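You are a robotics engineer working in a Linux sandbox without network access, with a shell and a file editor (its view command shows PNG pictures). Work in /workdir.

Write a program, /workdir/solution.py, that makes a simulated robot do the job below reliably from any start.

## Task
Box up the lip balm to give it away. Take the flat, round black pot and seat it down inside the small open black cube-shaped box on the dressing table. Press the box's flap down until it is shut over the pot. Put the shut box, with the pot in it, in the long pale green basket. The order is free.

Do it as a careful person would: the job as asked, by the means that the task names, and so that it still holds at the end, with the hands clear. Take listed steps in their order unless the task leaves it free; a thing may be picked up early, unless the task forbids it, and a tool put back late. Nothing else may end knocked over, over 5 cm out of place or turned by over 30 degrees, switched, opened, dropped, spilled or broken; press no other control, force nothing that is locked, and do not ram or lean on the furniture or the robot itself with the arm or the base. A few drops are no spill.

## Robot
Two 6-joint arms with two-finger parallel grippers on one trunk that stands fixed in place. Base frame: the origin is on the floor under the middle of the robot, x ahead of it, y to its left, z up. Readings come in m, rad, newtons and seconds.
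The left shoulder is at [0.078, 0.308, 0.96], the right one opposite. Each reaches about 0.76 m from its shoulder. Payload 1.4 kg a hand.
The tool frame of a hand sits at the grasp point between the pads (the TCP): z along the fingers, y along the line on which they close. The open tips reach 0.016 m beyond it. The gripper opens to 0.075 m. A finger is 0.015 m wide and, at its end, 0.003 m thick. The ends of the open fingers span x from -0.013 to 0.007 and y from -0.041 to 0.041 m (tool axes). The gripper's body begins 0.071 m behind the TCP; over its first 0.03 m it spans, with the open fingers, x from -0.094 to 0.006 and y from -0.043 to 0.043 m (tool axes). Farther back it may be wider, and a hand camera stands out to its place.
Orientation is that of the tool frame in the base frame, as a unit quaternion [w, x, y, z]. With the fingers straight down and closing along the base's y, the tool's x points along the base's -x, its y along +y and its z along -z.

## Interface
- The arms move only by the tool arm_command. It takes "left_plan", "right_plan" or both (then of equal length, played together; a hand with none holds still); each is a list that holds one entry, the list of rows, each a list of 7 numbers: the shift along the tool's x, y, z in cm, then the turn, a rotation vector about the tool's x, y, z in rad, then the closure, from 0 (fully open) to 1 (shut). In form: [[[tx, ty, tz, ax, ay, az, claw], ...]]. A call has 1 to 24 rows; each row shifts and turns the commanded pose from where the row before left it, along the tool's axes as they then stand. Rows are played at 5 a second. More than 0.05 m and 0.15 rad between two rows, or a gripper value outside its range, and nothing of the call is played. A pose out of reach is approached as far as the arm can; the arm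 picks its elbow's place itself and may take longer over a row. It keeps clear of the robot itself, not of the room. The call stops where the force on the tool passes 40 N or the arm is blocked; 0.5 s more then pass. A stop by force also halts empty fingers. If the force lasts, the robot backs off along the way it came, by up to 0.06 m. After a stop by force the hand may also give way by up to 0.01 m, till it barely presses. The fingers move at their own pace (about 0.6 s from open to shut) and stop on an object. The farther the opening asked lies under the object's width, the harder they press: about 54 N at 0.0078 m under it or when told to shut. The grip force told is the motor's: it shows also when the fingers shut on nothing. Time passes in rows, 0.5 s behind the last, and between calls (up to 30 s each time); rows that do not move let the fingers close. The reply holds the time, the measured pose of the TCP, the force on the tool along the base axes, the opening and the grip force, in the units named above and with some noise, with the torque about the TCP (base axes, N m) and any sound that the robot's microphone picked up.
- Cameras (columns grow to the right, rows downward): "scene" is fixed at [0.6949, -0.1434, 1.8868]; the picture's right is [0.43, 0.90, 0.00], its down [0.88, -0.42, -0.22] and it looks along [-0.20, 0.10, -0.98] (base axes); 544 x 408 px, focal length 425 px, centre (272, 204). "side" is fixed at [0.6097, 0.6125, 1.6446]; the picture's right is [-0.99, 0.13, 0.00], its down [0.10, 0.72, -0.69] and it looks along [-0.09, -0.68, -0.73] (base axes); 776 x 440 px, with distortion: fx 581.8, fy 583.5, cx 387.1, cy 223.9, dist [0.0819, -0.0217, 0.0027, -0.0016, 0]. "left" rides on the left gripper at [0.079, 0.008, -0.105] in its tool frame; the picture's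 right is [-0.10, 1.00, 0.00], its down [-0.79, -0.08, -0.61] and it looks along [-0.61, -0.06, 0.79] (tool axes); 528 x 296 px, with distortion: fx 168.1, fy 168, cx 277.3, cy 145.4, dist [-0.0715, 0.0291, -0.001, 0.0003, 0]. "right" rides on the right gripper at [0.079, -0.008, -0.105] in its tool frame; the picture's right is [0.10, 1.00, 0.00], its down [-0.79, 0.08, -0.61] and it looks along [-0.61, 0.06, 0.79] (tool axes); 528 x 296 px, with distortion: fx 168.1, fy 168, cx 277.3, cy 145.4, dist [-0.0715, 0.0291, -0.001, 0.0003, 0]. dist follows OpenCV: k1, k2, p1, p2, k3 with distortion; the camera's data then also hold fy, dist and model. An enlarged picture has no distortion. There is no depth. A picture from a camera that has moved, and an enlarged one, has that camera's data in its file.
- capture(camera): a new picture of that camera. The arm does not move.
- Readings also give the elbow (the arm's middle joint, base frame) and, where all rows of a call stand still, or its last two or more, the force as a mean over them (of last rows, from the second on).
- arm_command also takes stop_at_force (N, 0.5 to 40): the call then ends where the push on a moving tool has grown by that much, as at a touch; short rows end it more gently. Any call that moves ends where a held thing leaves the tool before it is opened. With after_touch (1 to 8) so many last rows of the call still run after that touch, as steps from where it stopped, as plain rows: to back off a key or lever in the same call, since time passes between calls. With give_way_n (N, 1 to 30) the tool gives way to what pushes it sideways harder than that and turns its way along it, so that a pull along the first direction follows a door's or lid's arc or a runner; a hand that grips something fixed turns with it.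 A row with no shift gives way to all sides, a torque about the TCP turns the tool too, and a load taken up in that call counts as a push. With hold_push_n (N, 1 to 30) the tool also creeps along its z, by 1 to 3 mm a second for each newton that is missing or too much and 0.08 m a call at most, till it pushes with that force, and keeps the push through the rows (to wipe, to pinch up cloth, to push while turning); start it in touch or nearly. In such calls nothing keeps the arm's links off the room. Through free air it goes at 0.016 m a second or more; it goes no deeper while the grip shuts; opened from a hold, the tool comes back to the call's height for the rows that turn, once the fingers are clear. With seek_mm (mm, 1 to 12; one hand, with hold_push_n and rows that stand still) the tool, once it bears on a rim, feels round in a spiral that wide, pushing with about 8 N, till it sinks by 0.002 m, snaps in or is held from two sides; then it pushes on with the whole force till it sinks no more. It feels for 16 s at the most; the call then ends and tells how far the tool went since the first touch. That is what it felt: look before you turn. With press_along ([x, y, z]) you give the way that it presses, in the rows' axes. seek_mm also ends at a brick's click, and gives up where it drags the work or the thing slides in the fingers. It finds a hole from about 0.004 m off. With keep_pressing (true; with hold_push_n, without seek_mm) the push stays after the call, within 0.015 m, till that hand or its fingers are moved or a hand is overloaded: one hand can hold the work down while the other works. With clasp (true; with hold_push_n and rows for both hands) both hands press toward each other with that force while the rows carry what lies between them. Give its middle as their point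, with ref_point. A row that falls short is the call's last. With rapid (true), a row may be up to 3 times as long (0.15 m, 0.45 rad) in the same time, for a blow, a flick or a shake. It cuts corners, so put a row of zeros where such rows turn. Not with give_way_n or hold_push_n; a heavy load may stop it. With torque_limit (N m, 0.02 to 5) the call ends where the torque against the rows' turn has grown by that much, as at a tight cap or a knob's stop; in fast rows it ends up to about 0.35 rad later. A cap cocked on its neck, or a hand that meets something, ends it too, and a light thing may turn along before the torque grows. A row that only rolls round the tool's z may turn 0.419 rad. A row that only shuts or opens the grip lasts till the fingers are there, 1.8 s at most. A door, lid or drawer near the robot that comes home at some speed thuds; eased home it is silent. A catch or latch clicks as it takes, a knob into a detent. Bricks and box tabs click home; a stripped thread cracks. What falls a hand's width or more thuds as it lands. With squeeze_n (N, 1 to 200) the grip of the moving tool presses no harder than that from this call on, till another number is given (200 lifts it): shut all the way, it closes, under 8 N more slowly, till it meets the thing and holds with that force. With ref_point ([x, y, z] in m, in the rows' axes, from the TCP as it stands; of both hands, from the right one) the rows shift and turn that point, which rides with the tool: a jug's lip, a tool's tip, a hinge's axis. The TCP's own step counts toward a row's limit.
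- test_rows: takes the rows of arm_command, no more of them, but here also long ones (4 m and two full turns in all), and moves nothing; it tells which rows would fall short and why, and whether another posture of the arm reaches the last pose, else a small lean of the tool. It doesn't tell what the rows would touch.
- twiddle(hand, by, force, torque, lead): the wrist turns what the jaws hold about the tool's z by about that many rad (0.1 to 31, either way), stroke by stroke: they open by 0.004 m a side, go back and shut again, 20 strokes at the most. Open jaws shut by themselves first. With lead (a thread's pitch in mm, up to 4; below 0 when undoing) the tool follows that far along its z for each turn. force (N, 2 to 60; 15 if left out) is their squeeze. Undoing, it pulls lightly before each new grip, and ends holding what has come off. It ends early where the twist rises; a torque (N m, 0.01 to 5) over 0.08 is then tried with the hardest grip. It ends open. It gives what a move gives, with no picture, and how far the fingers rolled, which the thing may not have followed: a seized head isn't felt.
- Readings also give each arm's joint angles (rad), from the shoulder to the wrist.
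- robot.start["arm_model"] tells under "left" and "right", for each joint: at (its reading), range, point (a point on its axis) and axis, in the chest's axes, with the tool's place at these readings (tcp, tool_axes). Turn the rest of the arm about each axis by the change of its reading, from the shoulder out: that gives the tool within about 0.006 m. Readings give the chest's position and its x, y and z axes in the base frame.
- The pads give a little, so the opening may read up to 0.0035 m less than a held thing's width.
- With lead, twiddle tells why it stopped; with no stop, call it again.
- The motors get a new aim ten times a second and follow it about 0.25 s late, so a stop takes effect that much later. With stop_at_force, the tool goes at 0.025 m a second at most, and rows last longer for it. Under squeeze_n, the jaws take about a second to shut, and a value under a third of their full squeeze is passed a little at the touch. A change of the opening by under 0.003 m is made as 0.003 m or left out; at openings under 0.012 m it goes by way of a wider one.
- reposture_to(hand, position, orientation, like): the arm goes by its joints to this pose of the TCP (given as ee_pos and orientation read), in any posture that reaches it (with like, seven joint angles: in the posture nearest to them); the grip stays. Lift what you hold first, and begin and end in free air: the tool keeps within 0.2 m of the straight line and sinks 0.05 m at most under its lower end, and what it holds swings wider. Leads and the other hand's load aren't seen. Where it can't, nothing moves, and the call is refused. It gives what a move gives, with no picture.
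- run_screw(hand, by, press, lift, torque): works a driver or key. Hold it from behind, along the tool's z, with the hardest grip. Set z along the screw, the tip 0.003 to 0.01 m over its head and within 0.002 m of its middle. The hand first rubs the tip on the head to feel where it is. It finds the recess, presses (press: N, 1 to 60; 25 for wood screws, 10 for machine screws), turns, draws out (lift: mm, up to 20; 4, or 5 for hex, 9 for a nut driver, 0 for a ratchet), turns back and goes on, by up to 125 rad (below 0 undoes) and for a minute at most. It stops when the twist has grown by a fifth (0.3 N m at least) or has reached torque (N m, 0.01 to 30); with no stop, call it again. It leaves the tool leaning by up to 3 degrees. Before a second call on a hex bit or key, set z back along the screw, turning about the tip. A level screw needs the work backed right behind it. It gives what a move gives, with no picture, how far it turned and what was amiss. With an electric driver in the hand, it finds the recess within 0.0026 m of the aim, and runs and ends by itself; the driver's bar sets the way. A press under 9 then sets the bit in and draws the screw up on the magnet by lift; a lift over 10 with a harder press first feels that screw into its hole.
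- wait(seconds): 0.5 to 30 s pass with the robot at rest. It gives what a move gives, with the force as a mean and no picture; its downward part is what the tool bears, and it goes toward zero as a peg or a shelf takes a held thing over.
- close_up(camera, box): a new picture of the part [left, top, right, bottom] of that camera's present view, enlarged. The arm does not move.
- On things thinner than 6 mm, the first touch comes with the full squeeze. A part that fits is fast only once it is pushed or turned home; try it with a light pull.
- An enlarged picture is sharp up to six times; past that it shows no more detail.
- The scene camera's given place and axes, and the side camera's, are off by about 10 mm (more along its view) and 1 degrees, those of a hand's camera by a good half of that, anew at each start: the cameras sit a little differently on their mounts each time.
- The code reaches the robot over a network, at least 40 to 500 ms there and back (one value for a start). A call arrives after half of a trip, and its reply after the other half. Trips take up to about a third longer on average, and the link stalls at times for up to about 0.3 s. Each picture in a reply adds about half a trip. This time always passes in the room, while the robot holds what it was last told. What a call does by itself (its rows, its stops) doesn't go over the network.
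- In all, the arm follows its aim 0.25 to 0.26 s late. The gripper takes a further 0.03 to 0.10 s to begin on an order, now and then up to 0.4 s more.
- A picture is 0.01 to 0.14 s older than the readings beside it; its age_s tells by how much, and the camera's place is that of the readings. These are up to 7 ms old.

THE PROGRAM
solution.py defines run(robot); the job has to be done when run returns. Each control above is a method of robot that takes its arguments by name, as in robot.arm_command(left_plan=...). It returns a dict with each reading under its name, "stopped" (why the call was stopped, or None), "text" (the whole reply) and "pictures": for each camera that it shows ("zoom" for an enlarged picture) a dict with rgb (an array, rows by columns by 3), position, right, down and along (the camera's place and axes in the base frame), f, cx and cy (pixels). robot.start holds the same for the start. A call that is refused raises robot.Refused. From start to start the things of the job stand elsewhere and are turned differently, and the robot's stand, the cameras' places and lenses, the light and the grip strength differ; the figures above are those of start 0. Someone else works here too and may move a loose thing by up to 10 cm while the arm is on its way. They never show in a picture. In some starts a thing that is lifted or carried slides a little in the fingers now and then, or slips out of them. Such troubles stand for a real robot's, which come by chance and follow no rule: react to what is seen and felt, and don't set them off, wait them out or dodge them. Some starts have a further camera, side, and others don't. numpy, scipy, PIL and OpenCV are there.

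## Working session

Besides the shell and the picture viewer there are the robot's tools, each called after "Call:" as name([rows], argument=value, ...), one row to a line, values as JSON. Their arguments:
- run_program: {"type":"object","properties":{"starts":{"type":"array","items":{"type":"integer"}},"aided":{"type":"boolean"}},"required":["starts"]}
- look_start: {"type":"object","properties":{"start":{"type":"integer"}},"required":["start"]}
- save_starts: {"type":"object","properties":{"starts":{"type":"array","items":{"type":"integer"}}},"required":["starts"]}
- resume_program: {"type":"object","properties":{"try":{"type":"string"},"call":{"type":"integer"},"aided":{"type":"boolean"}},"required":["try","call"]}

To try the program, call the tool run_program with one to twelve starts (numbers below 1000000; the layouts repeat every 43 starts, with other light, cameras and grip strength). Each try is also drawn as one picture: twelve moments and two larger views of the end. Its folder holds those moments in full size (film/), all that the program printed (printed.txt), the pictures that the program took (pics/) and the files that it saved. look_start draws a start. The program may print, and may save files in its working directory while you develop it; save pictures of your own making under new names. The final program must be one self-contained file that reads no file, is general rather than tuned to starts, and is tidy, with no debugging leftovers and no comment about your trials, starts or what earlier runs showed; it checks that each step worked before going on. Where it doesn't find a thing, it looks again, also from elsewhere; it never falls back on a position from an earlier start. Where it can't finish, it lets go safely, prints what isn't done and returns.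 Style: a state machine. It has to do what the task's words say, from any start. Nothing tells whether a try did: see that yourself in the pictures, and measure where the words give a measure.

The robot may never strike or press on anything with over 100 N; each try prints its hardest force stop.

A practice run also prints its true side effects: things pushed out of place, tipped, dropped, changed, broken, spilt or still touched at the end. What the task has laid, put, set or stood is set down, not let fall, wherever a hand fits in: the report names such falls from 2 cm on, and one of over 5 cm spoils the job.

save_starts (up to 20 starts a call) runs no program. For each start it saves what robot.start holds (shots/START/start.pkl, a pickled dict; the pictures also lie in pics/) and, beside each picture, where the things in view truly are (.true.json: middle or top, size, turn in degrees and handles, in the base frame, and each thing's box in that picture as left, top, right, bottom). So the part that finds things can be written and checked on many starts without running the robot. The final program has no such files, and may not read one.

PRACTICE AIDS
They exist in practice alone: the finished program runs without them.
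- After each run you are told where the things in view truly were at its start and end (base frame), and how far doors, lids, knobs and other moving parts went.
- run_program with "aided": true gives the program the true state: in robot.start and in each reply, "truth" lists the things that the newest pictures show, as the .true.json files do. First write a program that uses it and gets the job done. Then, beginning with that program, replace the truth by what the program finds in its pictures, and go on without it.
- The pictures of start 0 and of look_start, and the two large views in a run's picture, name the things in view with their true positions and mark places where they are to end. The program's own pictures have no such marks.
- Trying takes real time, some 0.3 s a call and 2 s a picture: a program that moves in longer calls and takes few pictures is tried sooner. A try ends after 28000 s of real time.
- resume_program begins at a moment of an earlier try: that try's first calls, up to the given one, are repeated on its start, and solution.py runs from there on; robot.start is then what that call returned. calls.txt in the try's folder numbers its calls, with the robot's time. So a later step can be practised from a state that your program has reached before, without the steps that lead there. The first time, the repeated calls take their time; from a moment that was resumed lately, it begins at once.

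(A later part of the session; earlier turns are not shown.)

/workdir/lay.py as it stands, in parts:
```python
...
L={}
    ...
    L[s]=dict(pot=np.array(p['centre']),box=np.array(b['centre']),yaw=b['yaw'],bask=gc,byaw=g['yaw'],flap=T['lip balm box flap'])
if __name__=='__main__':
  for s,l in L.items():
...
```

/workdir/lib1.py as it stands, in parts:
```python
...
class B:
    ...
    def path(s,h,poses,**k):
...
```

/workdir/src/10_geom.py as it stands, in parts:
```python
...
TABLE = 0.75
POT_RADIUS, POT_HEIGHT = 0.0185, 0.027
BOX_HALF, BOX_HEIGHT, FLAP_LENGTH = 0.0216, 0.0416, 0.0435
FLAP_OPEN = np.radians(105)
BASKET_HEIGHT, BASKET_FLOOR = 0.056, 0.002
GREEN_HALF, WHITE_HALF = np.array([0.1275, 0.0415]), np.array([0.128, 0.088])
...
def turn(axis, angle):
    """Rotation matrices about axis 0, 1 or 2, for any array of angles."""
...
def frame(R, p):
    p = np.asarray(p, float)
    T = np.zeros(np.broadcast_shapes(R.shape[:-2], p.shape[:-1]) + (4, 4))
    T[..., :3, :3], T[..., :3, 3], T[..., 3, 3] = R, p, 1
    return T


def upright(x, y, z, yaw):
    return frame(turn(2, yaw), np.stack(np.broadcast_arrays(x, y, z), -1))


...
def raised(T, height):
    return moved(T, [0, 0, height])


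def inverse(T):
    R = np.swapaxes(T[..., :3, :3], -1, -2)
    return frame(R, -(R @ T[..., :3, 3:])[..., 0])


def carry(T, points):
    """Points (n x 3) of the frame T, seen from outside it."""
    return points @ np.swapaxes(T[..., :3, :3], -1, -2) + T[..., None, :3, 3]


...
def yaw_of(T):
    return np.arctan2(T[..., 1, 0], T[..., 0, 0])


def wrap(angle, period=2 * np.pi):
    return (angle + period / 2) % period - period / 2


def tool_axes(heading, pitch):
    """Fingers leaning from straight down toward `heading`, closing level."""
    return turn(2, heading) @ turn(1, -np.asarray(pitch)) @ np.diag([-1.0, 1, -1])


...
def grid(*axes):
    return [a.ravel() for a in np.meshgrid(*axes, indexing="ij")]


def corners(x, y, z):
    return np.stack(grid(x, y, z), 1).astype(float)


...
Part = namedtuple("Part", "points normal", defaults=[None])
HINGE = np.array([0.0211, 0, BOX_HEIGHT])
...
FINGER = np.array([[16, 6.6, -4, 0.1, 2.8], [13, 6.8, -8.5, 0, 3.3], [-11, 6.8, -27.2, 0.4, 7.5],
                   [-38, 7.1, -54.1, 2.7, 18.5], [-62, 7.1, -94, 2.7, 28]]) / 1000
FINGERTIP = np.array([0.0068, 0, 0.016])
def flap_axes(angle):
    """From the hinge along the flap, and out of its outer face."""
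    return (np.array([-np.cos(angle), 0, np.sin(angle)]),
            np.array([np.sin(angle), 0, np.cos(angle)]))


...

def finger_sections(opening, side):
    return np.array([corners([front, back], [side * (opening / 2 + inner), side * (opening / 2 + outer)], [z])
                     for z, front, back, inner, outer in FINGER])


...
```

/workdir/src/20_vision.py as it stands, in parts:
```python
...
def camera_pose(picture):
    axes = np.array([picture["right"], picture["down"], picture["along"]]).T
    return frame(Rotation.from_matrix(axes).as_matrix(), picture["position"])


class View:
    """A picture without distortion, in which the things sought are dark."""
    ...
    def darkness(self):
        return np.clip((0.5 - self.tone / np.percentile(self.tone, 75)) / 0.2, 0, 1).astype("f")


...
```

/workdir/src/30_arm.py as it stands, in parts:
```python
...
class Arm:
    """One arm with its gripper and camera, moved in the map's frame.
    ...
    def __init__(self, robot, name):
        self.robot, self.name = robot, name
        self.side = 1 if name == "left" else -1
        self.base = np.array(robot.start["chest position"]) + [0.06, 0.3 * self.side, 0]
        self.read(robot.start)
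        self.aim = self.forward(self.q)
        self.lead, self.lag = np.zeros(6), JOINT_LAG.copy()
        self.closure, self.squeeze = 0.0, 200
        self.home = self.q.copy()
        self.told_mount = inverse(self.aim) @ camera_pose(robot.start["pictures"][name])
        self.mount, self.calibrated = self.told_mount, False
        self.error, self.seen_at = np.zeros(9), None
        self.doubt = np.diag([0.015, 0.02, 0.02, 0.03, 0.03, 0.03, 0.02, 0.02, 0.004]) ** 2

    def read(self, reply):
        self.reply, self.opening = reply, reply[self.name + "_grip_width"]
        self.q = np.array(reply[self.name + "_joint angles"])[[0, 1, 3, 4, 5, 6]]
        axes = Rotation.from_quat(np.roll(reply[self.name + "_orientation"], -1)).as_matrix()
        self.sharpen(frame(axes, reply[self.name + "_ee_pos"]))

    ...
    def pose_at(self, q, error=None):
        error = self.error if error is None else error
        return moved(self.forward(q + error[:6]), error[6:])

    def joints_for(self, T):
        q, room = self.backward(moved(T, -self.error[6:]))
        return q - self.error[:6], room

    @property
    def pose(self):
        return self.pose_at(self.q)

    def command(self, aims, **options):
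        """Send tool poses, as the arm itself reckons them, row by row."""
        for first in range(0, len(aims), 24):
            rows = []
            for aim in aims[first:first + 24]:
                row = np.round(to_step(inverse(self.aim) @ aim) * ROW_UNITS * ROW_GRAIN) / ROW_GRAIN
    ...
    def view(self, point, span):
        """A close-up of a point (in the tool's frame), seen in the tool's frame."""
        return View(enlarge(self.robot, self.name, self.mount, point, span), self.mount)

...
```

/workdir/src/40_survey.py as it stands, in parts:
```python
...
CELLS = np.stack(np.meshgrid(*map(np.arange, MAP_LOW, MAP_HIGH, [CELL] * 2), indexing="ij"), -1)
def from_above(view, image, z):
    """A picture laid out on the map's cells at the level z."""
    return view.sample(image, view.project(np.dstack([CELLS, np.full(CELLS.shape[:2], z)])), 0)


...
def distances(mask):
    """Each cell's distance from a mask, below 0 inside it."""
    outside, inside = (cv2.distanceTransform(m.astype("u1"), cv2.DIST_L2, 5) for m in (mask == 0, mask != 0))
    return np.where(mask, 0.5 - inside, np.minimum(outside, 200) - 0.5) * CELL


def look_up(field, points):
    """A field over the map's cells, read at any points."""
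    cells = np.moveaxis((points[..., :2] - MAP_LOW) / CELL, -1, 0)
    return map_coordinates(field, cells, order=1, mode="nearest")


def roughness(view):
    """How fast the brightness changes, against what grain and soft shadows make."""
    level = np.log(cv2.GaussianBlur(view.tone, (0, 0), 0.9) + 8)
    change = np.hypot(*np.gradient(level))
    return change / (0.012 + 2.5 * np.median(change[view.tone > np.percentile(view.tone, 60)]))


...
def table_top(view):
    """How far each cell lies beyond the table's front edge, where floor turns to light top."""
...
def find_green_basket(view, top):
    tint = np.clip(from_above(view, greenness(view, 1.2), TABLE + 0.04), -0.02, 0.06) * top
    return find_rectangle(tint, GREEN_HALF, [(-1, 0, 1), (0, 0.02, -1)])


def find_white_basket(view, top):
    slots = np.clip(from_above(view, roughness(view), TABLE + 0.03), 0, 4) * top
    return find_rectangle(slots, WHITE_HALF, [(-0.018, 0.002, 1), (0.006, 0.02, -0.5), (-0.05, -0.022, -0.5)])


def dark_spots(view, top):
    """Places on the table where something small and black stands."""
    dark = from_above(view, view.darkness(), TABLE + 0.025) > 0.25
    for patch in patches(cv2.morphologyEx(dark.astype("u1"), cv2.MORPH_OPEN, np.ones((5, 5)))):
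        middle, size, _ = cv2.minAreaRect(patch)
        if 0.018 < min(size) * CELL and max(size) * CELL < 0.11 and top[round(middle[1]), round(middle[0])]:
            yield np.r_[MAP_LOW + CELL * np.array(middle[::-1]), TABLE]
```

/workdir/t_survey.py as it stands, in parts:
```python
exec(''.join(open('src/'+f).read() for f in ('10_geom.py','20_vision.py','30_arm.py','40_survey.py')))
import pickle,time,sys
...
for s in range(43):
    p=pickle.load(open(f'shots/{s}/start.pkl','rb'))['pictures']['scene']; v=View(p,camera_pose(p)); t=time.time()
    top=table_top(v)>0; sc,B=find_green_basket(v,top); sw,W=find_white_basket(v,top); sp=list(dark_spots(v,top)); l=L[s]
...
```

View /tmp/a.png

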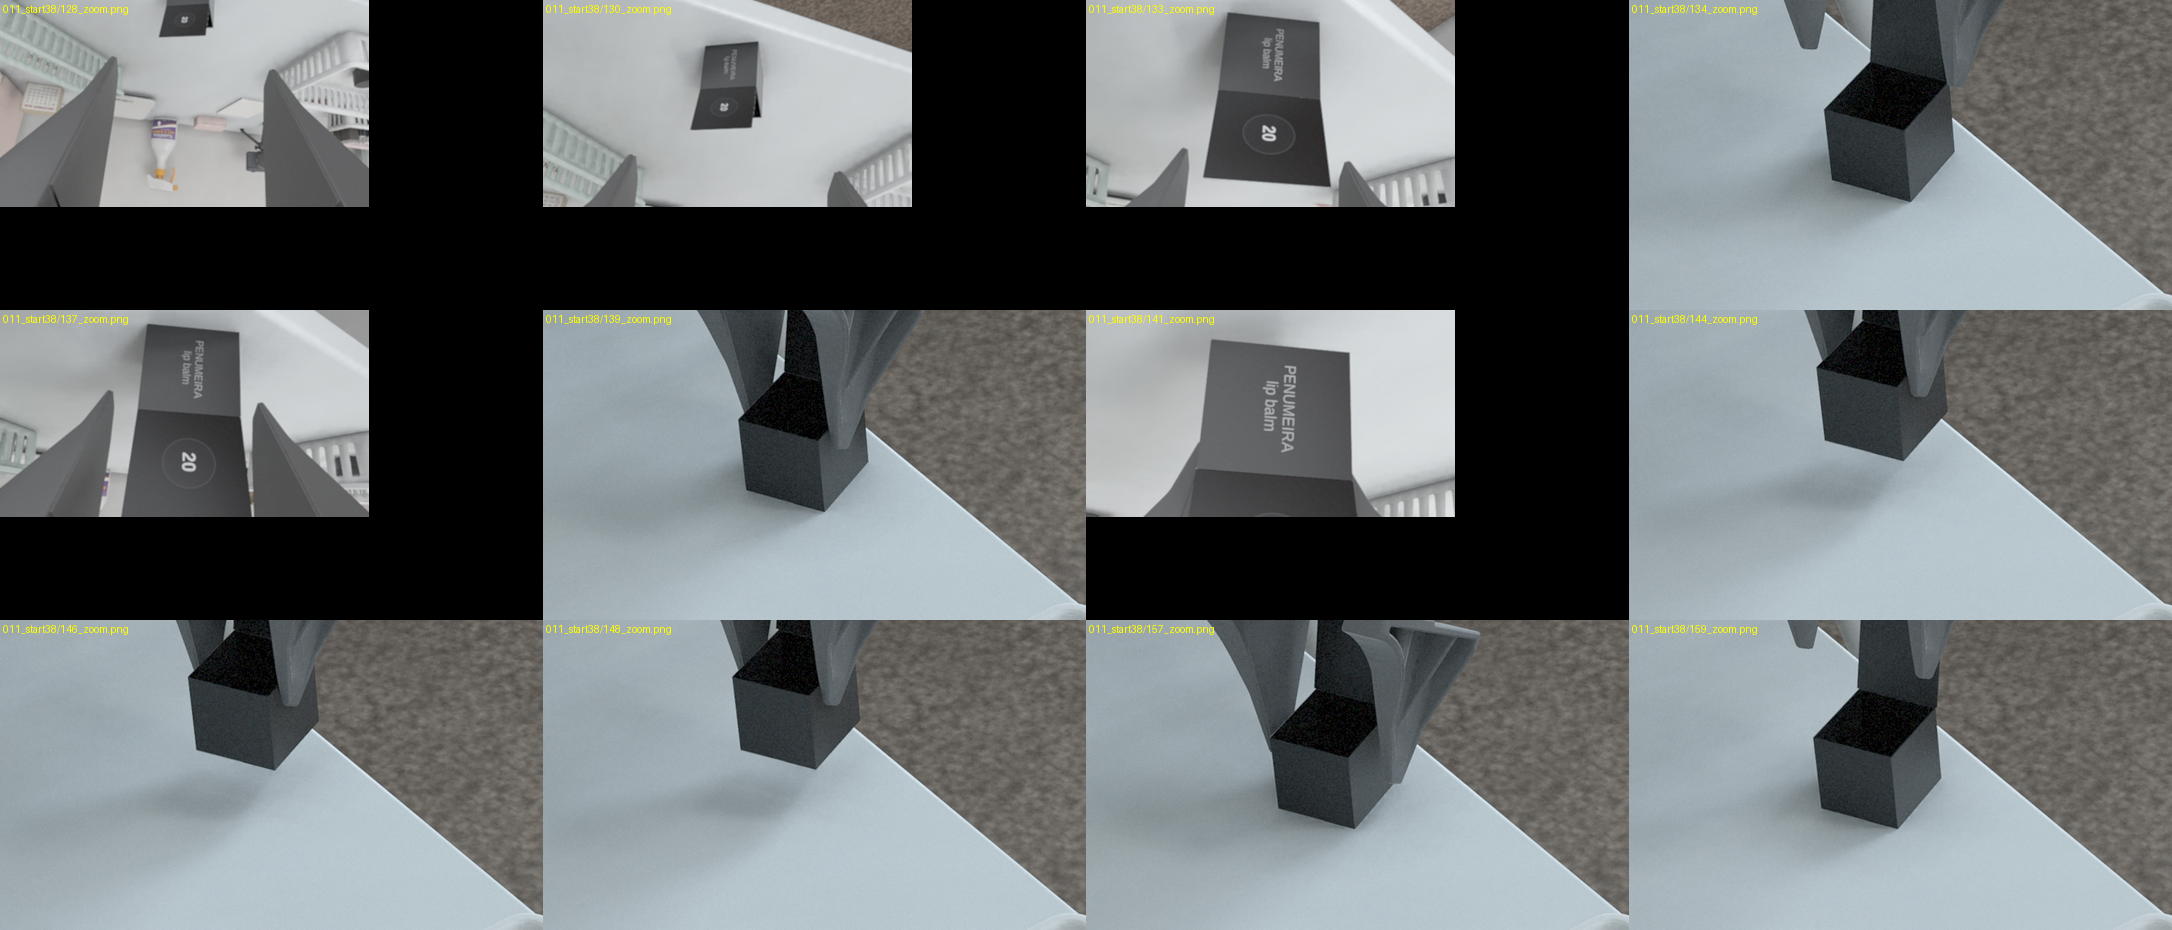

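```bash
cd /workdir && cat > src/45_table.py <<'EOF'


class Thing:
    """A thing on the map. Its frame lies in the middle of its base."""

    def __init__(self, name, shape_at, pose, angle=0.0):
        self.name, self.shape_at, self.pose, self.angle = name, shape_at, pose, angle

    @property
    def place(self):
        return self.pose[:3, 3]


def block(pose, low, high):
    return inverse(pose), (np.array(high) + low) / 2, (np.array(high) - low) / 2


def box_blocks(pose, angle):
    """The box's body and its flap, as blocks to keep clear of."""
    along, out = flap_axes(angle)
    flap = frame(np.array([along, [0, -1, 0], out]).T, HINGE)
    return [block(pose, [-BOX_HALF, -BOX_HALF, 0], [BOX_HALF, BOX_HALF, BOX_HEIGHT]),
            block(pose @ flap, [0, -BOX_HALF, -0.002], [FLAP_LENGTH, BOX_HALF, 0.001])]


def pot_blocks(pose):
    return [block(pose, [-POT_RADIUS, -POT_RADIUS, 0], [POT_RADIUS, POT_RADIUS, POT_HEIGHT])]


def beyond_rim(pose, half, points):
    """How far points lie outside a basket's rim, seen from above."""
    local = abs((points[..., :2] - pose[:2, 3]) @ pose[:2, :2]) - half
    return np.maximum(local[..., 0], local[..., 1])


class Table:
    """The table with its baskets and clutter, as the scene camera shows them."""

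    def __init__(self, view):
        self.inward = table_top(view)
        top = self.inward > 0
        (green, green_pose), (white, white_pose) = find_green_basket(view, top), find_white_basket(view, top)
        self.basket = Thing("basket", basket_shape, green_pose) if green > 0.02 else None
        self.others = [(white_pose, WHITE_HALF)] if white > 1 else []
        self.rough = (from_above(view, roughness(view) + 9 * view.darkness(), TABLE + 0.01) > 2.5) & (self.inward > 0.02)
        self.seen = from_above(view, np.ones_like(view.tone), TABLE) > 0.5
        self.spots = list(dark_spots(view, top))
        self.clutter = None

    @property
    def baskets(self):
        return self.others + [(self.basket.pose, GREEN_HALF)]

    def mark_clutter(self, things):
        """Whatever else shows on the table, besides the baskets and these things."""
        rough = self.rough | ~self.seen
        for pose, half in self.baskets:
            rough = rough & (beyond_rim(pose, half, CELLS) > 0.03)
        for thing in things:
            rough = rough & (np.linalg.norm(CELLS - thing.place[:2], axis=-1) > 0.07)
        self.clutter = distances(cv2.morphologyEx(rough.astype("u1"), cv2.MORPH_OPEN, np.ones((2, 2))))

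    def floor_at(self, place):
        inside = any(beyond_rim(pose, half, place) < 0 for pose, half in self.baskets)
        return TABLE + BASKET_FLOOR * inside

    def free_around(self, places):
        """How much bare table there is around places."""
        rims = [beyond_rim(pose, half, places) for pose, half in self.baskets]
        return np.min([look_up(self.inward, places), look_up(self.clutter, places), *rims], 0)

    def gaps(self, points, blocks):
        """How near sets of points (..., n, 3) come to the table, each basket and each block."""
        height = points[..., 2] - TABLE
        gaps = [np.minimum(np.maximum(height, -0.01 - look_up(self.inward, points)),
                           np.maximum(height - 0.02, look_up(self.clutter, points)))]
        for pose, half in self.baskets:
            out = beyond_rim(pose, half, points)
            wall = 0.011 - 0.005 * np.minimum(height / BASKET_HEIGHT, 1)
            gaps.append(np.maximum(np.maximum(out, -out - wall), height - BASKET_HEIGHT))
        for back, middle, half in blocks:
            local = abs(points @ back[:3, :3].T + back[:3, 3] - middle) - half
            gaps.append(np.maximum(np.maximum(local[..., 0], local[..., 1]), local[..., 2]))
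        return np.stack([gap.min(-1) for gap in gaps], -1)
EOF
cat > src/50_plan.py <<'EOF'


# ------------------------------------------------------------------ planning
# A plan's cost grows as reach and clearance get tight; it is infinite where they give out.

Plan = namedtuple("Plan", "cost arm grip goal", defaults=[np.inf, None, None, None])
PITCHES = np.radians([10, 20, 25, 30, 35, 40, 45, 50, 55, 60, 65])
SWINGS = np.radians(np.arange(-60, 61, 10))
POT_DEPTH = 0.011
POT_OPENING, BOX_OPENING, LET_GO = 0.06, 0.073, 0.008
POT_HOVER, BOX_HOVER, BASKET_HOVER = 0.05, 0.035, 0.07
LOADS = {"pot": corners([-POT_RADIUS, POT_RADIUS], [-0.013, 0.013], [0, POT_HEIGHT]),
         "box": corners([-BOX_HALF, 0, BOX_HALF], [-BOX_HALF, 0, BOX_HALF], [0, BOX_HEIGHT])}


def hand_points(opening):
    """Points all over the fingers, the gripper's body and its camera."""
    levels = np.array([16, 13, 7, 1, -5, -11, -20, -29, -38, -50, -62]) / 1000
    _, front, back, inner, outer = (np.interp(-levels, -FINGER[:, 0], column) for column in FINGER.T)
    fingers = [np.stack([front + (back - front) * part, side * (opening / 2 + face), levels], 1)
               for part in (0, 0.3, 0.65, 1) for face in (inner, outer) for side in (-1, 1)]
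    body = corners([-0.094, -0.045, 0.006], np.linspace(-1, 1, 5) * (opening / 2 + 0.03), [-0.071, -0.1])
    stalk = corners([0.02, 0.04, 0.06], [-0.01, 0.01], [-0.116])
    camera = corners([0.073, 0.097], [-0.019, 0, 0.019], [-0.129, -0.105])
    return np.vstack(fingers + [body, stalk, camera])


def hand_at(x, y, z, heading, pitch):
    """The tool's pose with the fingertips' lowest corner at this place."""
    R = tool_axes(heading, pitch)
    return frame(R, np.stack(np.broadcast_arrays(x, y, z), -1) - R @ FINGERTIP)


def pitch_of(T):
    return np.arccos(np.clip(-T[..., 2, 2], -1, 1))


def pinch(margin, plenty):
    return np.where(margin > 0.0015, np.maximum(plenty / np.maximum(margin, 0.0015) - 1, 0), np.inf)


def cheapest(plans):
    return min(plans, key=lambda plan: plan.cost, default=Plan())


def pot_grip(heading, pitch):
    return hand_at(-0.0015 * np.cos(heading), -0.0015 * np.sin(heading), POT_HEIGHT - POT_DEPTH, heading, pitch)


def box_grips(face):
    """Kinds of grip on the box's side walls, heading for its face 0 to 3, and how good each is."""
    pitch, height, inset = grid(PITCHES, [0.018, 0.026, 0.032], [-0.008, 0, 0.008])
    liking = (pitch / 1.2) ** 2 + ((height - 0.022) / 0.012) ** 2 + (inset / 0.012) ** 2
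    return upright(0, 0, 0, face * np.pi / 2) @ hand_at(inset, 0, height, 0, pitch), liking


def flap_path(angle):
    """Where the fingertip goes, in the box's frame: behind the flap and round with it till it is shut."""
    arc = [HINGE + 0.037 * flap_axes(a)[0] for a in np.linspace(angle, 0, int(angle / 0.2) + 2)]
    behind = flap_axes(angle)[1]
    return np.array([arc[0] + 0.018 * np.r_[behind[:2], max(behind[2], 0.1)]] + arc)


class Planner:
    def __init__(self, table):
        self.table, self.placings = table, {}

    def rate(self, arm, poses, points, blocks, hover, plenty=0.012):
        """The cost of coming down to each of these poses from `hover` above it."""
        poses = np.stack([arm.above(poses, hover * part) for part in (0, 0.3, 1)], 1)
        cost = pinch(arm.joints_for(poses)[1].min(1), plenty)
        for some in np.array_split(np.flatnonzero(cost < np.inf), len(cost) // 300 + 1):
            gaps = self.table.gaps(carry(poses[some], points), blocks)
            cost[some] += pinch(gaps.min(1), 0.01).sum(1)
        return cost + (wrap(yaw_of(poses[:, 0]) + np.pi - arm.bearing(poses[:, 0, :3, 3])) / 1.2) ** 2

    def take_pot(self, arm, pot, blocks):
        """The best grip on the pot for each pitch."""
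        swing, pitch = grid(SWINGS, PITCHES)
        grips = pot_grip(arm.bearing(pot[:3, 3]) + swing - yaw_of(pot), pitch)
        cost = self.rate(arm, pot @ grips, hand_points(POT_OPENING), blocks, POT_HOVER)
        cost = (cost + ((pitch - 0.5) / 0.5) ** 2).reshape(len(SWINGS), -1)
        return cost.min(0), grips.reshape(cost.shape + (4, 4))[cost.argmin(0), np.arange(len(PITCHES))]

    def seat_pot(self, arm, box, angle, pitches=PITCHES):
        """The best way down into the box, as a heading in the box's frame, for each pitch."""
        swing, pitch = grid(SWINGS, pitches)
        heading = arm.bearing(box[:3, 3]) + swing - yaw_of(box)
        poses = box @ raised(pot_grip(heading, pitch), BOX_HEIGHT + POT_DEPTH - POT_HEIGHT + 0.002)
        cost = self.rate(arm, poses, hand_points(2 * POT_RADIUS + LET_GO), box_blocks(box, angle)[1:], 0.065, 0.02)
        cost = (cost + 2 * swing ** 2).reshape(len(SWINGS), -1)
        return cost.min(0), heading.reshape(cost.shape)[cost.argmin(0), 0]

    def pack(self, arm, takings, box, angle):
        cost = takings[0] + self.seat_pot(arm, box, angle)[0]
        return Plan(cost.min(), arm, takings[1][cost.argmin()])

    def shut(self, arm, box, angle):
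        """How to hold the closed fingers that press the flap down; `grip` is their path."""
        swing, pitch = grid(SWINGS[::2], PITCHES[1:])
        tips = flap_path(angle)
        paths = hand_at(*tips.T, (arm.bearing(box[:3, 3]) + swing - yaw_of(box))[:, None], pitch[:, None])
        points = hand_points(0.002)
        cost = np.maximum(self.rate(arm, box @ paths[:, 0], points, box_blocks(box, angle), BOX_HOVER),
                          self.rate(arm, box @ paths[:, -1], points, [], BOX_HOVER)) + ((pitch - 0.5) / 0.5) ** 2
        return Plan(cost.min(), arm, paths[cost.argmin()])

    def take_box(self, arm, box, angle, blocks):
        """For each kind of grip (see box_grips) and face: its cost, and the pose in the box's frame."""
        costs, poses = [], []
        for face in range(4):
            grips, liking = box_grips(face)
            skews = np.radians([0, -10, 10, -20, 20])
            skewed = upright(0, 0, 0, skews)[:, None] @ grips
            cost = np.full(skewed.shape[:2], np.inf)
            if face % 2 == 0 or angle < 0.3:
                cost.flat = self.rate(arm, box @ skewed.reshape(-1, 4, 4), hand_points(BOX_OPENING),
                                      box_blocks(box, angle) + blocks, BOX_HOVER)
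            cost += liking + (skews[:, None] / 0.14) ** 2
            costs.append(cost.min(0))
            poses.append(skewed[cost.argmin(0), np.arange(len(grips))])
        return np.array(costs), np.array(poses)

    def put_in_basket(self, arm, grip):
        """Where in the basket, in its frame, the box is best set down with this grip."""
        along, side, askew, drop = grid(np.linspace(-0.075, 0.075, 7), np.arange(4) * np.pi / 2,
                                        np.radians([0, -9, 9]), [0, 0.012])
        goals = upright(along, 0, BASKET_FLOOR + drop, side + askew)
        load = carry(inverse(grip), np.maximum(LOADS["box"], [-1, -1, 0.012]))
        points = np.vstack([hand_points(2 * BOX_HALF + LET_GO), load])
        cost = self.rate(arm, self.table.basket.pose @ goals @ grip, points, [], BASKET_HOVER) + 250 * drop
        return Plan(cost.min(), arm, grip, goals[cost.argmin()])

    def deliver(self, arm, box):
        if arm not in self.placings:
            self.placings[arm] = np.array([self.put_in_basket(arm, grip).cost for grip in box_grips(0)[0]])
        if self.placings[arm].min() == np.inf:
            return Plan()
        cost, grips = self.take_box(arm, box, 0, [])
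        cost = cost + self.placings[arm]
        return Plan(cost.min(), arm, grips.reshape(-1, 4, 4)[cost.argmin()])

    def work_left(self, arms, takings, box, angle):
        """The cost of the rest of the job, were the box to stand here."""
        cost = cheapest(self.pack(arm, takings[arm], box, angle) for arm in takings).cost if takings else 0
        if cost < np.inf and angle > 0:
            cost += cheapest(self.shut(arm, box, angle) for arm in arms).cost
        return cost + cheapest(self.deliver(arm, box) for arm in arms).cost if cost < np.inf else cost

    def stands(self, arms, takings):
        """Poses for the box on bare table, and a rough cost of working on it there."""
        x, y, yaw = grid(np.arange(0.36, 0.75, 0.015), np.arange(-0.4, 0.4, 0.02), np.radians(np.arange(0, 360, 15)))
        poses = upright(x, y, TABLE, yaw)
        places = poses[:, :3, 3]
        free = self.table.free_around(places)
        rough = 2 * pinch(free - 0.037, 0.02) + np.maximum(0.1 - free, 0) * 10
        for arm in arms:
            rough = rough + (np.maximum(np.linalg.norm(places[:, :2] - arm.base[:2], axis=1) - 0.54, 0) / 0.06) ** 2
        if takings:
            packer = min(takings, key=lambda arm: takings[arm][0].min())
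            rough = rough + (wrap(yaw - packer.bearing(places)) / 0.7) ** 2
        return poses[rough < 40], rough[rough < 40]

    def move_box(self, arms, takings, box, angle, blocks):
        """Carry the box to where the rest of the job goes best or, failing that, toward such a place."""
        goals, rough = self.stands(arms, takings)
        options = []
        for arm in arms:
            cost, grips = self.take_box(arm, box, angle, blocks)
            square = np.array([box_grips(face)[0] for face in range(4)])
            for face, pitch in zip(*grid(np.arange(4), np.arange(len(PITCHES)))):
                kind = pitch * 9 + cost[face].reshape(-1, 9)[pitch].argmin()
                if cost[face, kind] < np.inf:
                    reach = pinch(arm.joints_for(goals @ square[face, kind])[1], 0.012)
                    options.append((cost[face, kind] + reach, arm, grips[face, kind], square[face, kind], cost[face, kind]))
        if not options:
            return Plan(), Plan()
        best = toward = Plan()
        points, tried = hand_points(BOX_OPENING - 0.01), 0
        estimate = np.array([option[0] for option in options])
        for index in np.argsort(estimate.min(0) + rough)[:600]:
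            goal = goals[index]
            carrying = cheapest(Plan(cost + self.rate(arm, (goal @ square)[None], points, blocks, BOX_HOVER)[0], arm, grip, goal)
                                for _, arm, grip, square, cost in (options[i] for i in estimate[:, index].argsort()[:5]))
            if carrying.cost < np.inf:
                toward = cheapest([toward, carrying._replace(cost=carrying.cost + rough[index])])
                total = carrying.cost + rough[index] / 2
                if total < best.cost:
                    best = cheapest([best, carrying._replace(cost=total + self.work_left(arms, takings, goal, angle))])
                tried += 1
                if tried >= (12 if best.cost < np.inf else 50):
                    break
        return best, toward
EOF
python3 - <<'EOF'
s=open('/workdir/src/10_geom.py').read()
s=s.replace('''def finger_sections''','''def basket_shape(_=None):
    bend = turn(2, np.radians([0, 30, 60, 90]))[:, :2, 0] * 0.012
    rings = [(0.009, 0), (0, BASKET_HEIGHT - 0.004), (0.001, BASKET_HEIGHT)]
    return [Part(np.array([[*(sign * (GREEN_HALF - less - 0.012 + step)), z] for less, z in rings
                           for sign in corners([-1, 1], [-1, 1], [0])[:, :2] for step in bend]))]


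def finger_sections''')
open('/workdir/src/10_geom.py','w').write(s)
s=open('/workdir/src/30_arm.py').read()
s=s.replace('''    @property
    def pose(self):''','''    def bearing(self, places):
        return np.arctan2(places[..., 1] - self.base[1], places[..., 0] - self.base[0])

    def above(self, T, height):
        """A higher pose, leaning a little more so that it stays within reach."""
        swing = turn(2, self.bearing(T[..., :3, 3]))
        lean = swing @ turn(1, -1.1 * height) @ np.swapaxes(swing, -1, -2)
        return frame(lean @ T[..., :3, :3], T[..., :3, 3] + [0, 0, height])

    @property
    def pose(self):''')
open('/workdir/src/30_arm.py','w').write(s)
EOF
cat > t_plan.py <<'EOF'
exec(''.join(open('src/'+f).read() for f in ('10_geom.py','20_vision.py','30_arm.py','40_survey.py','45_table.py','50_plan.py')))
import pickle,time,sys
from lay import L
np.set_printoptions(precision=3,suppress=True,linewidth=200)
class R: pass
def setup(s):
    rb=R(); rb.start=pickle.load(open(f'shots/{s}/start.pkl','rb')); p=rb.start['pictures']['scene']; v=View(p,camera_pose(p)); l=L[s]
    tb=Table(v); arms=[Arm(rb,h) for h in('left','right')]
    tb.others=[(upright(*l['pot'][:2],TABLE,np.pi/2),WHITE_HALF)]; tb.basket.pose=upright(*l['bask'],TABLE,np.radians(l['byaw']))
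    tb.inward=CELLS[...,0]-(l['pot'][0]-.12); tb.clutter=np.full(tb.inward.shape,1.)
    return tb,arms,upright(*l['pot'][:2],TABLE+.002,0),upright(*l['box'][:2],TABLE,np.radians(l['yaw']+90))
def d(T,arm): return 'p%.0f sw%.0f'%(np.degrees(pitch_of(T)),np.degrees(wrap(yaw_of(T)+np.pi-arm.bearing(T[:3,3]))))
if __name__=='__main__':
  for s in eval(sys.argv[1]):
    tb,arms,pot,box=setup(s); P=Planner(tb); t=time.time()
    takings={a:P.take_pot(a,pot,box_blocks(box,FLAP_OPEN)) for a in arms}; takings={a:t for a,t in takings.items() if t[0].min()<np.inf}
    out=f'{s}'
    for k in range(3):
        now=P.work_left(arms,takings,box,FLAP_OPEN); out+=' now %.1f'%now
        if k and now<np.inf: break
        b,tw=P.move_box(arms,takings,box,FLAP_OPEN,pot_blocks(pot))
        if now<b.cost: out+=' (mv %.1f)'%b.cost; break
        m=b if b.cost<np.inf else tw
        if m.cost==np.inf: out+=' STUCK'; break
        sk=np.degrees(wrap(yaw_of(m.grip),np.pi/2))
        out+=' | mv %.1f/%.1f %s %s sk%.0f -> %s %s'%(b.cost,tw.cost,m.arm.name[0],d(box@m.grip,m.arm),sk,m.goal[:2,3],d(m.goal@m.grip,m.arm)); box=m.goal
    if now<np.inf:
        pk=P.pack(arms[0],takings[arms[0]],box,FLAP_OPEN); sh=cheapest(P.shut(a,box,FLAP_OPEN) for a in arms); dl=cheapest(P.deliver(a,box) for a in arms)
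        sq=upright(0,0,0,-wrap(yaw_of(dl.grip),np.pi/2))@dl.grip; pb=P.put_in_basket(dl.arm,sq)
        out+=' | pack %.1f p%.0f rel%.0f shut %.1f%s dl %.1f%s %s put %.1f dr%.0f'%(pk.cost,np.degrees(pitch_of(pk.grip)),np.degrees(wrap(yaw_of(box)-arms[0].bearing(box[:3,3]))),sh.cost,sh.arm.name[0],dl.cost,dl.arm.name[0],d(box@dl.grip,dl.arm),pb.cost,pb.goal[2,3]*1000-2)
    print(out,'%.0fs'%(time.time()-t),flush=True)
EOF
export OMP_NUM_THREADS=1; (timeout 550 python3 t_plan.py "range(0,43,2)" > /tmp/p0.txt 2>&1 &) ; timeout 550 python3 t_plan.py "range(1,43,2)" > /tmp/p1.txt 2>&1; sleep 20; sort -n /tmp/p0.txt /tmp/p1.txt
```

```text
0 now inf | mv 3.8/3.7 r p50 sw3 sk0 -> [ 0.57 -0.06] p50 sw-41 now 1.4 | pack 0.3 p40 rel20 shut 0.5r dl 0.6r p25 sw-40 put 0.0 dr0 3s
1 now inf | mv 14.6/14.2 r p55 sw46 sk-20 -> [ 0.615 -0.04 ] p55 sw-46 now 3.6 | pack 0.8 p45 rel31 shut 1.0r dl 1.8r p35 sw-25 put 1.3 dr0 2s
2 now inf | mv 5.5/4.0 r p50 sw-27 sk-0 -> [0.525 0.   ] p50 sw74 now 2.2 | pack 1.0 p40 rel-42 shut 0.3r dl 0.9r p20 sw-18 put 0.7 dr0 4s
3 now 6.5 | mv 3.5/3.1 r p35 sw29 sk0 -> [ 0.57 -0.04] p35 sw-57 now 1.1 | pack 0.0 p35 rel4 shut 0.5r dl 0.5r p30 sw33 put 0.0 dr0 3s
4 now 1.9 (mv 3.0) | pack 0.1 p35 rel7 shut 0.5l dl 1.3r p40 sw35 put 0.6 dr0 4s
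5 now inf STUCK 0s
6 now 10.1 (mv 15.3) | pack 4.3 p35 rel-151 shut 0.8l dl 5.0r p45 sw-30 put 3.7 dr0 2s
7 now 8.5 | mv 7.7/5.8 r p45 sw42 sk-0 -> [ 0.57 -0.04] p45 sw64 now 3.8 | pack 1.8 p45 rel-56 shut 0.3r dl 1.7r p30 sw-27 put 1.2 dr0 3s
8 now inf | mv 16.7/12.3 l p55 sw-29 sk-0 -> [0.57 0.  ] p55 sw61 now 9.4 | pack 8.7 p50 rel-120 shut 0.3l dl 0.3r p30 sw-0 put 0.0 dr0 2s
9 now 6.5 | mv 4.0/3.4 l p60 sw23 sk0 -> [ 0.57 -0.02] p60 sw-13 now 1.5 | pack 0.1 p35 rel-13 shut 0.3r dl 1.1r p30 sw16 put 0.7 dr0 3s
10 now inf | mv 4.8/3.5 r p35 sw-30 sk-0 -> [ 0.525 -0.04 ] p35 sw76 now 2.1 | pack 0.9 p35 rel-39 shut 0.3r dl 0.9r p25 sw-14 put 0.6 dr0 6s
11 now 6.4 (mv 11.7) | pack 1.4 p25 rel141 shut 0.4r dl 4.6r p35 sw-13 put 3.2 dr0 3s
12 now 1.0 (mv 1.5) | pack 0.2 p40 rel-9 shut 0.3r dl 0.5r p30 sw18 put 0.2 dr0 4s
13 now 3.5 | mv 3.4/2.9 r p45 sw8 sk0 -> [ 0.57 -0.02] p45 sw-59 now 1.2 | pack 0.0 p35 rel2 shut 0.6r dl 0.5r p30 sw31 put 0.0 dr0 5s
14 now 8.9 | mv 7.3/3.2 r p50 sw13 sk0 -> [ 0.57 -0.02] p50 sw-59 now 4.9 | pack 0.0 p35 rel2 shut 0.6r dl 4.3r p30 sw31 put 3.2 dr0 2s
15 now inf | mv 4.8/3.6 r p45 sw-41 sk-0 -> [ 0.525 -0.02 ] p45 sw75 now 1.9 | pack 0.9 p40 rel-40 shut 0.3r dl 0.7r p20 sw-16 put 0.4 dr0 5s
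16 now inf | mv 7.5/6.0 r p45 sw-54 sk-0 -> [ 0.57 -0.02] p45 sw62 now 3.5 | pack 2.0 p40 rel-58 shut 0.3r dl 1.2r p40 sw-29 put 0.6 dr0 2s
17 now 3.3 | mv 3.0/1.4 r p25 sw-10 sk0 -> [ 0.525 -0.02 ] p25 sw-61 now 1.7 | pack 0.0 p30 rel5 shut 0.3l dl 1.4r p30 sw29 put 0.9 dr0 5s
18 now inf | mv 11.3/9.5 r p60 sw1 sk0 -> [ 0.615 -0.04 ] p60 sw-57 now 4.1 | pack 0.3 p45 rel1 shut 0.9r dl 2.9r p50 sw35 put 1.0 dr0 2s
19 now inf | mv 12.4/10.9 l p60 sw-38 sk-0 -> [0.525 0.   ] p60 sw64 now 5.5 | pack 3.9 p25 rel-117 shut 0.3l dl 1.3r p20 sw-3 put 1.1 dr0 4s
20 now 8.7 | mv 3.8/2.0 l p55 sw-39 sk0 -> [0.525 0.02 ] p55 sw1 now 2.0 | pack 0.0 p30 rel1 shut 0.1l dl 1.9r p40 sw26 put 1.3 dr0 5s
21 now inf | mv 19.0/10.0 r p50 sw0 sk-0 -> [ 0.615 -0.02 ] p50 sw49 now 13.5 | pack 4.6 p55 rel-75 shut 0.6r dl 8.3r p65 sw-43 put 5.8 dr12 2s
22 now inf | mv 12.7/10.1 r p40 sw5 sk-0 -> [ 0.615 -0.1  ] p40 sw56 now 6.1 | pack 5.0 p60 rel-69 shut 0.4r dl 0.7r p35 sw-35 put 0.1 dr0 1s
23 now inf | mv 18.5/10.5 r p50 sw-48 sk-0 -> [ 0.615 -0.02 ] p50 sw49 now 12.5 | pack 4.6 p55 rel-75 shut 0.6r dl 7.2r p65 sw-42 put 5.3 dr12 1s
24 now 5.1 (mv 14.8) | pack 2.2 p60 rel-34 shut 0.6r dl 2.4r p50 sw4 put 0.7 dr0 2s
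25 now 5.2 (mv 8.1) | pack 1.9 p55 rel47 shut 0.8r dl 2.6r p50 sw-8 put 0.9 dr0 2s
26 now 1.8 | mv 1.6/1.1 l p30 sw-42 sk0 -> [0.525 0.02 ] p30 sw1 now 0.7 | pack 0.0 p30 rel1 shut 0.1l dl 0.6r p30 sw26 put 0.1 dr0 5s
27 now inf | mv 14.6/10.1 r p55 sw1 sk-0 -> [ 0.615 -0.02 ] p55 sw49 now 8.9 | pack 4.6 p55 rel-75 shut 0.6r dl 3.7r p45 sw-42 put 1.7 dr0 2s
28 now inf STUCK 0s
29 now inf | mv 6.1/5.1 r p45 sw41 sk-10 -> [ 0.525 -0.02 ] p45 sw-73 now 1.1 | pack 0.0 p30 rel5 shut 0.3l dl 0.8r p20 sw29 put 0.4 dr0 5s
30 now inf | mv 17.6/16.2 r p60 sw-46 sk-20 -> [0.51 0.02] p60 sw36 now 3.2 | pack 2.0 p45 rel-58 shut 0.4r dl 0.9r p25 sw55 put 0.0 dr0 5s
31 now inf | mv 18.0/12.9 l p35 sw-23 sk-0 -> [0.555 0.02 ] p35 sw-61 now 9.7 | pack 7.3 p25 rel120 shut 0.3l dl 2.1r p45 sw-33 put 0.5 dr0 1s
32 now inf | mv 5.5/3.2 r p20 sw-17 sk-0 -> [ 0.525 -0.06 ] p20 sw78 now 3.1 | pack 0.8 p35 rel-37 shut 0.3r dl 2.0r p35 sw-12 put 1.6 dr0 4s
33 now 19.6 (mv 23.3) | pack 10.5 p65 rel-75 shut 1.6r dl 7.4r p60 sw-26 put 4.0 dr12 2s
34 now 8.4 | mv 4.3/3.6 r p40 sw30 sk-0 -> [ 0.525 -0.04 ] p40 sw76 now 1.6 | pack 0.9 p35 rel-39 shut 0.3r dl 0.4r p20 sw-14 put 0.1 dr0 4s
35 now 2.8 (mv 3.2) | pack 0.1 p30 rel-9 shut 0.4l dl 2.3r p40 sw21 put 1.8 dr0 5s
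36 now 6.4 (mv 8.0) | pack 1.4 p25 rel-153 shut 0.6r dl 4.4r p30 sw-37 put 3.2 dr0 4s
37 now 3.5 (mv 5.2) | pack 0.3 p45 rel-11 shut 0.3r dl 2.8r p45 sw17 put 1.2 dr0 3s
38 now inf | mv 7.9/5.6 r p45 sw15 sk-0 -> [ 0.57 -0.04] p45 sw64 now 4.4 | pack 1.9 p45 rel-56 shut 0.3r dl 2.2r p50 sw-27 put 0.8 dr0 2s
39 now inf | mv 7.7/6.4 r p55 sw-39 sk10 -> [ 0.525 -0.04 ] p55 sw87 now 2.1 | pack 0.9 p35 rel-39 shut 0.3r dl 0.9r p35 sw-14 put 0.5 dr0 4s
40 now inf | mv 8.3/6.6 r p45 sw-71 sk-0 -> [ 0.57 -0.04] p45 sw64 now 3.8 | pack 1.9 p45 rel-56 shut 0.3r dl 1.6r p45 sw-27 put 0.4 dr0 2s
41 now inf | mv 6.8/6.0 r p35 sw9 sk-0 -> [ 0.57 -0.08] p35 sw68 now 2.5 | pack 1.8 p45 rel-53 shut 0.2r dl 0.5r p25 sw-23 put 0.1 dr0 3s
42 now inf | mv 4.6/4.2 r p60 sw-25 sk0 -> [0.57 0.02] p60 sw-64 now 1.1 | pack 0.0 p30 rel-1 shut 0.4l dl 0.6r p35 sw28 put 0.1 dr0 2s
```

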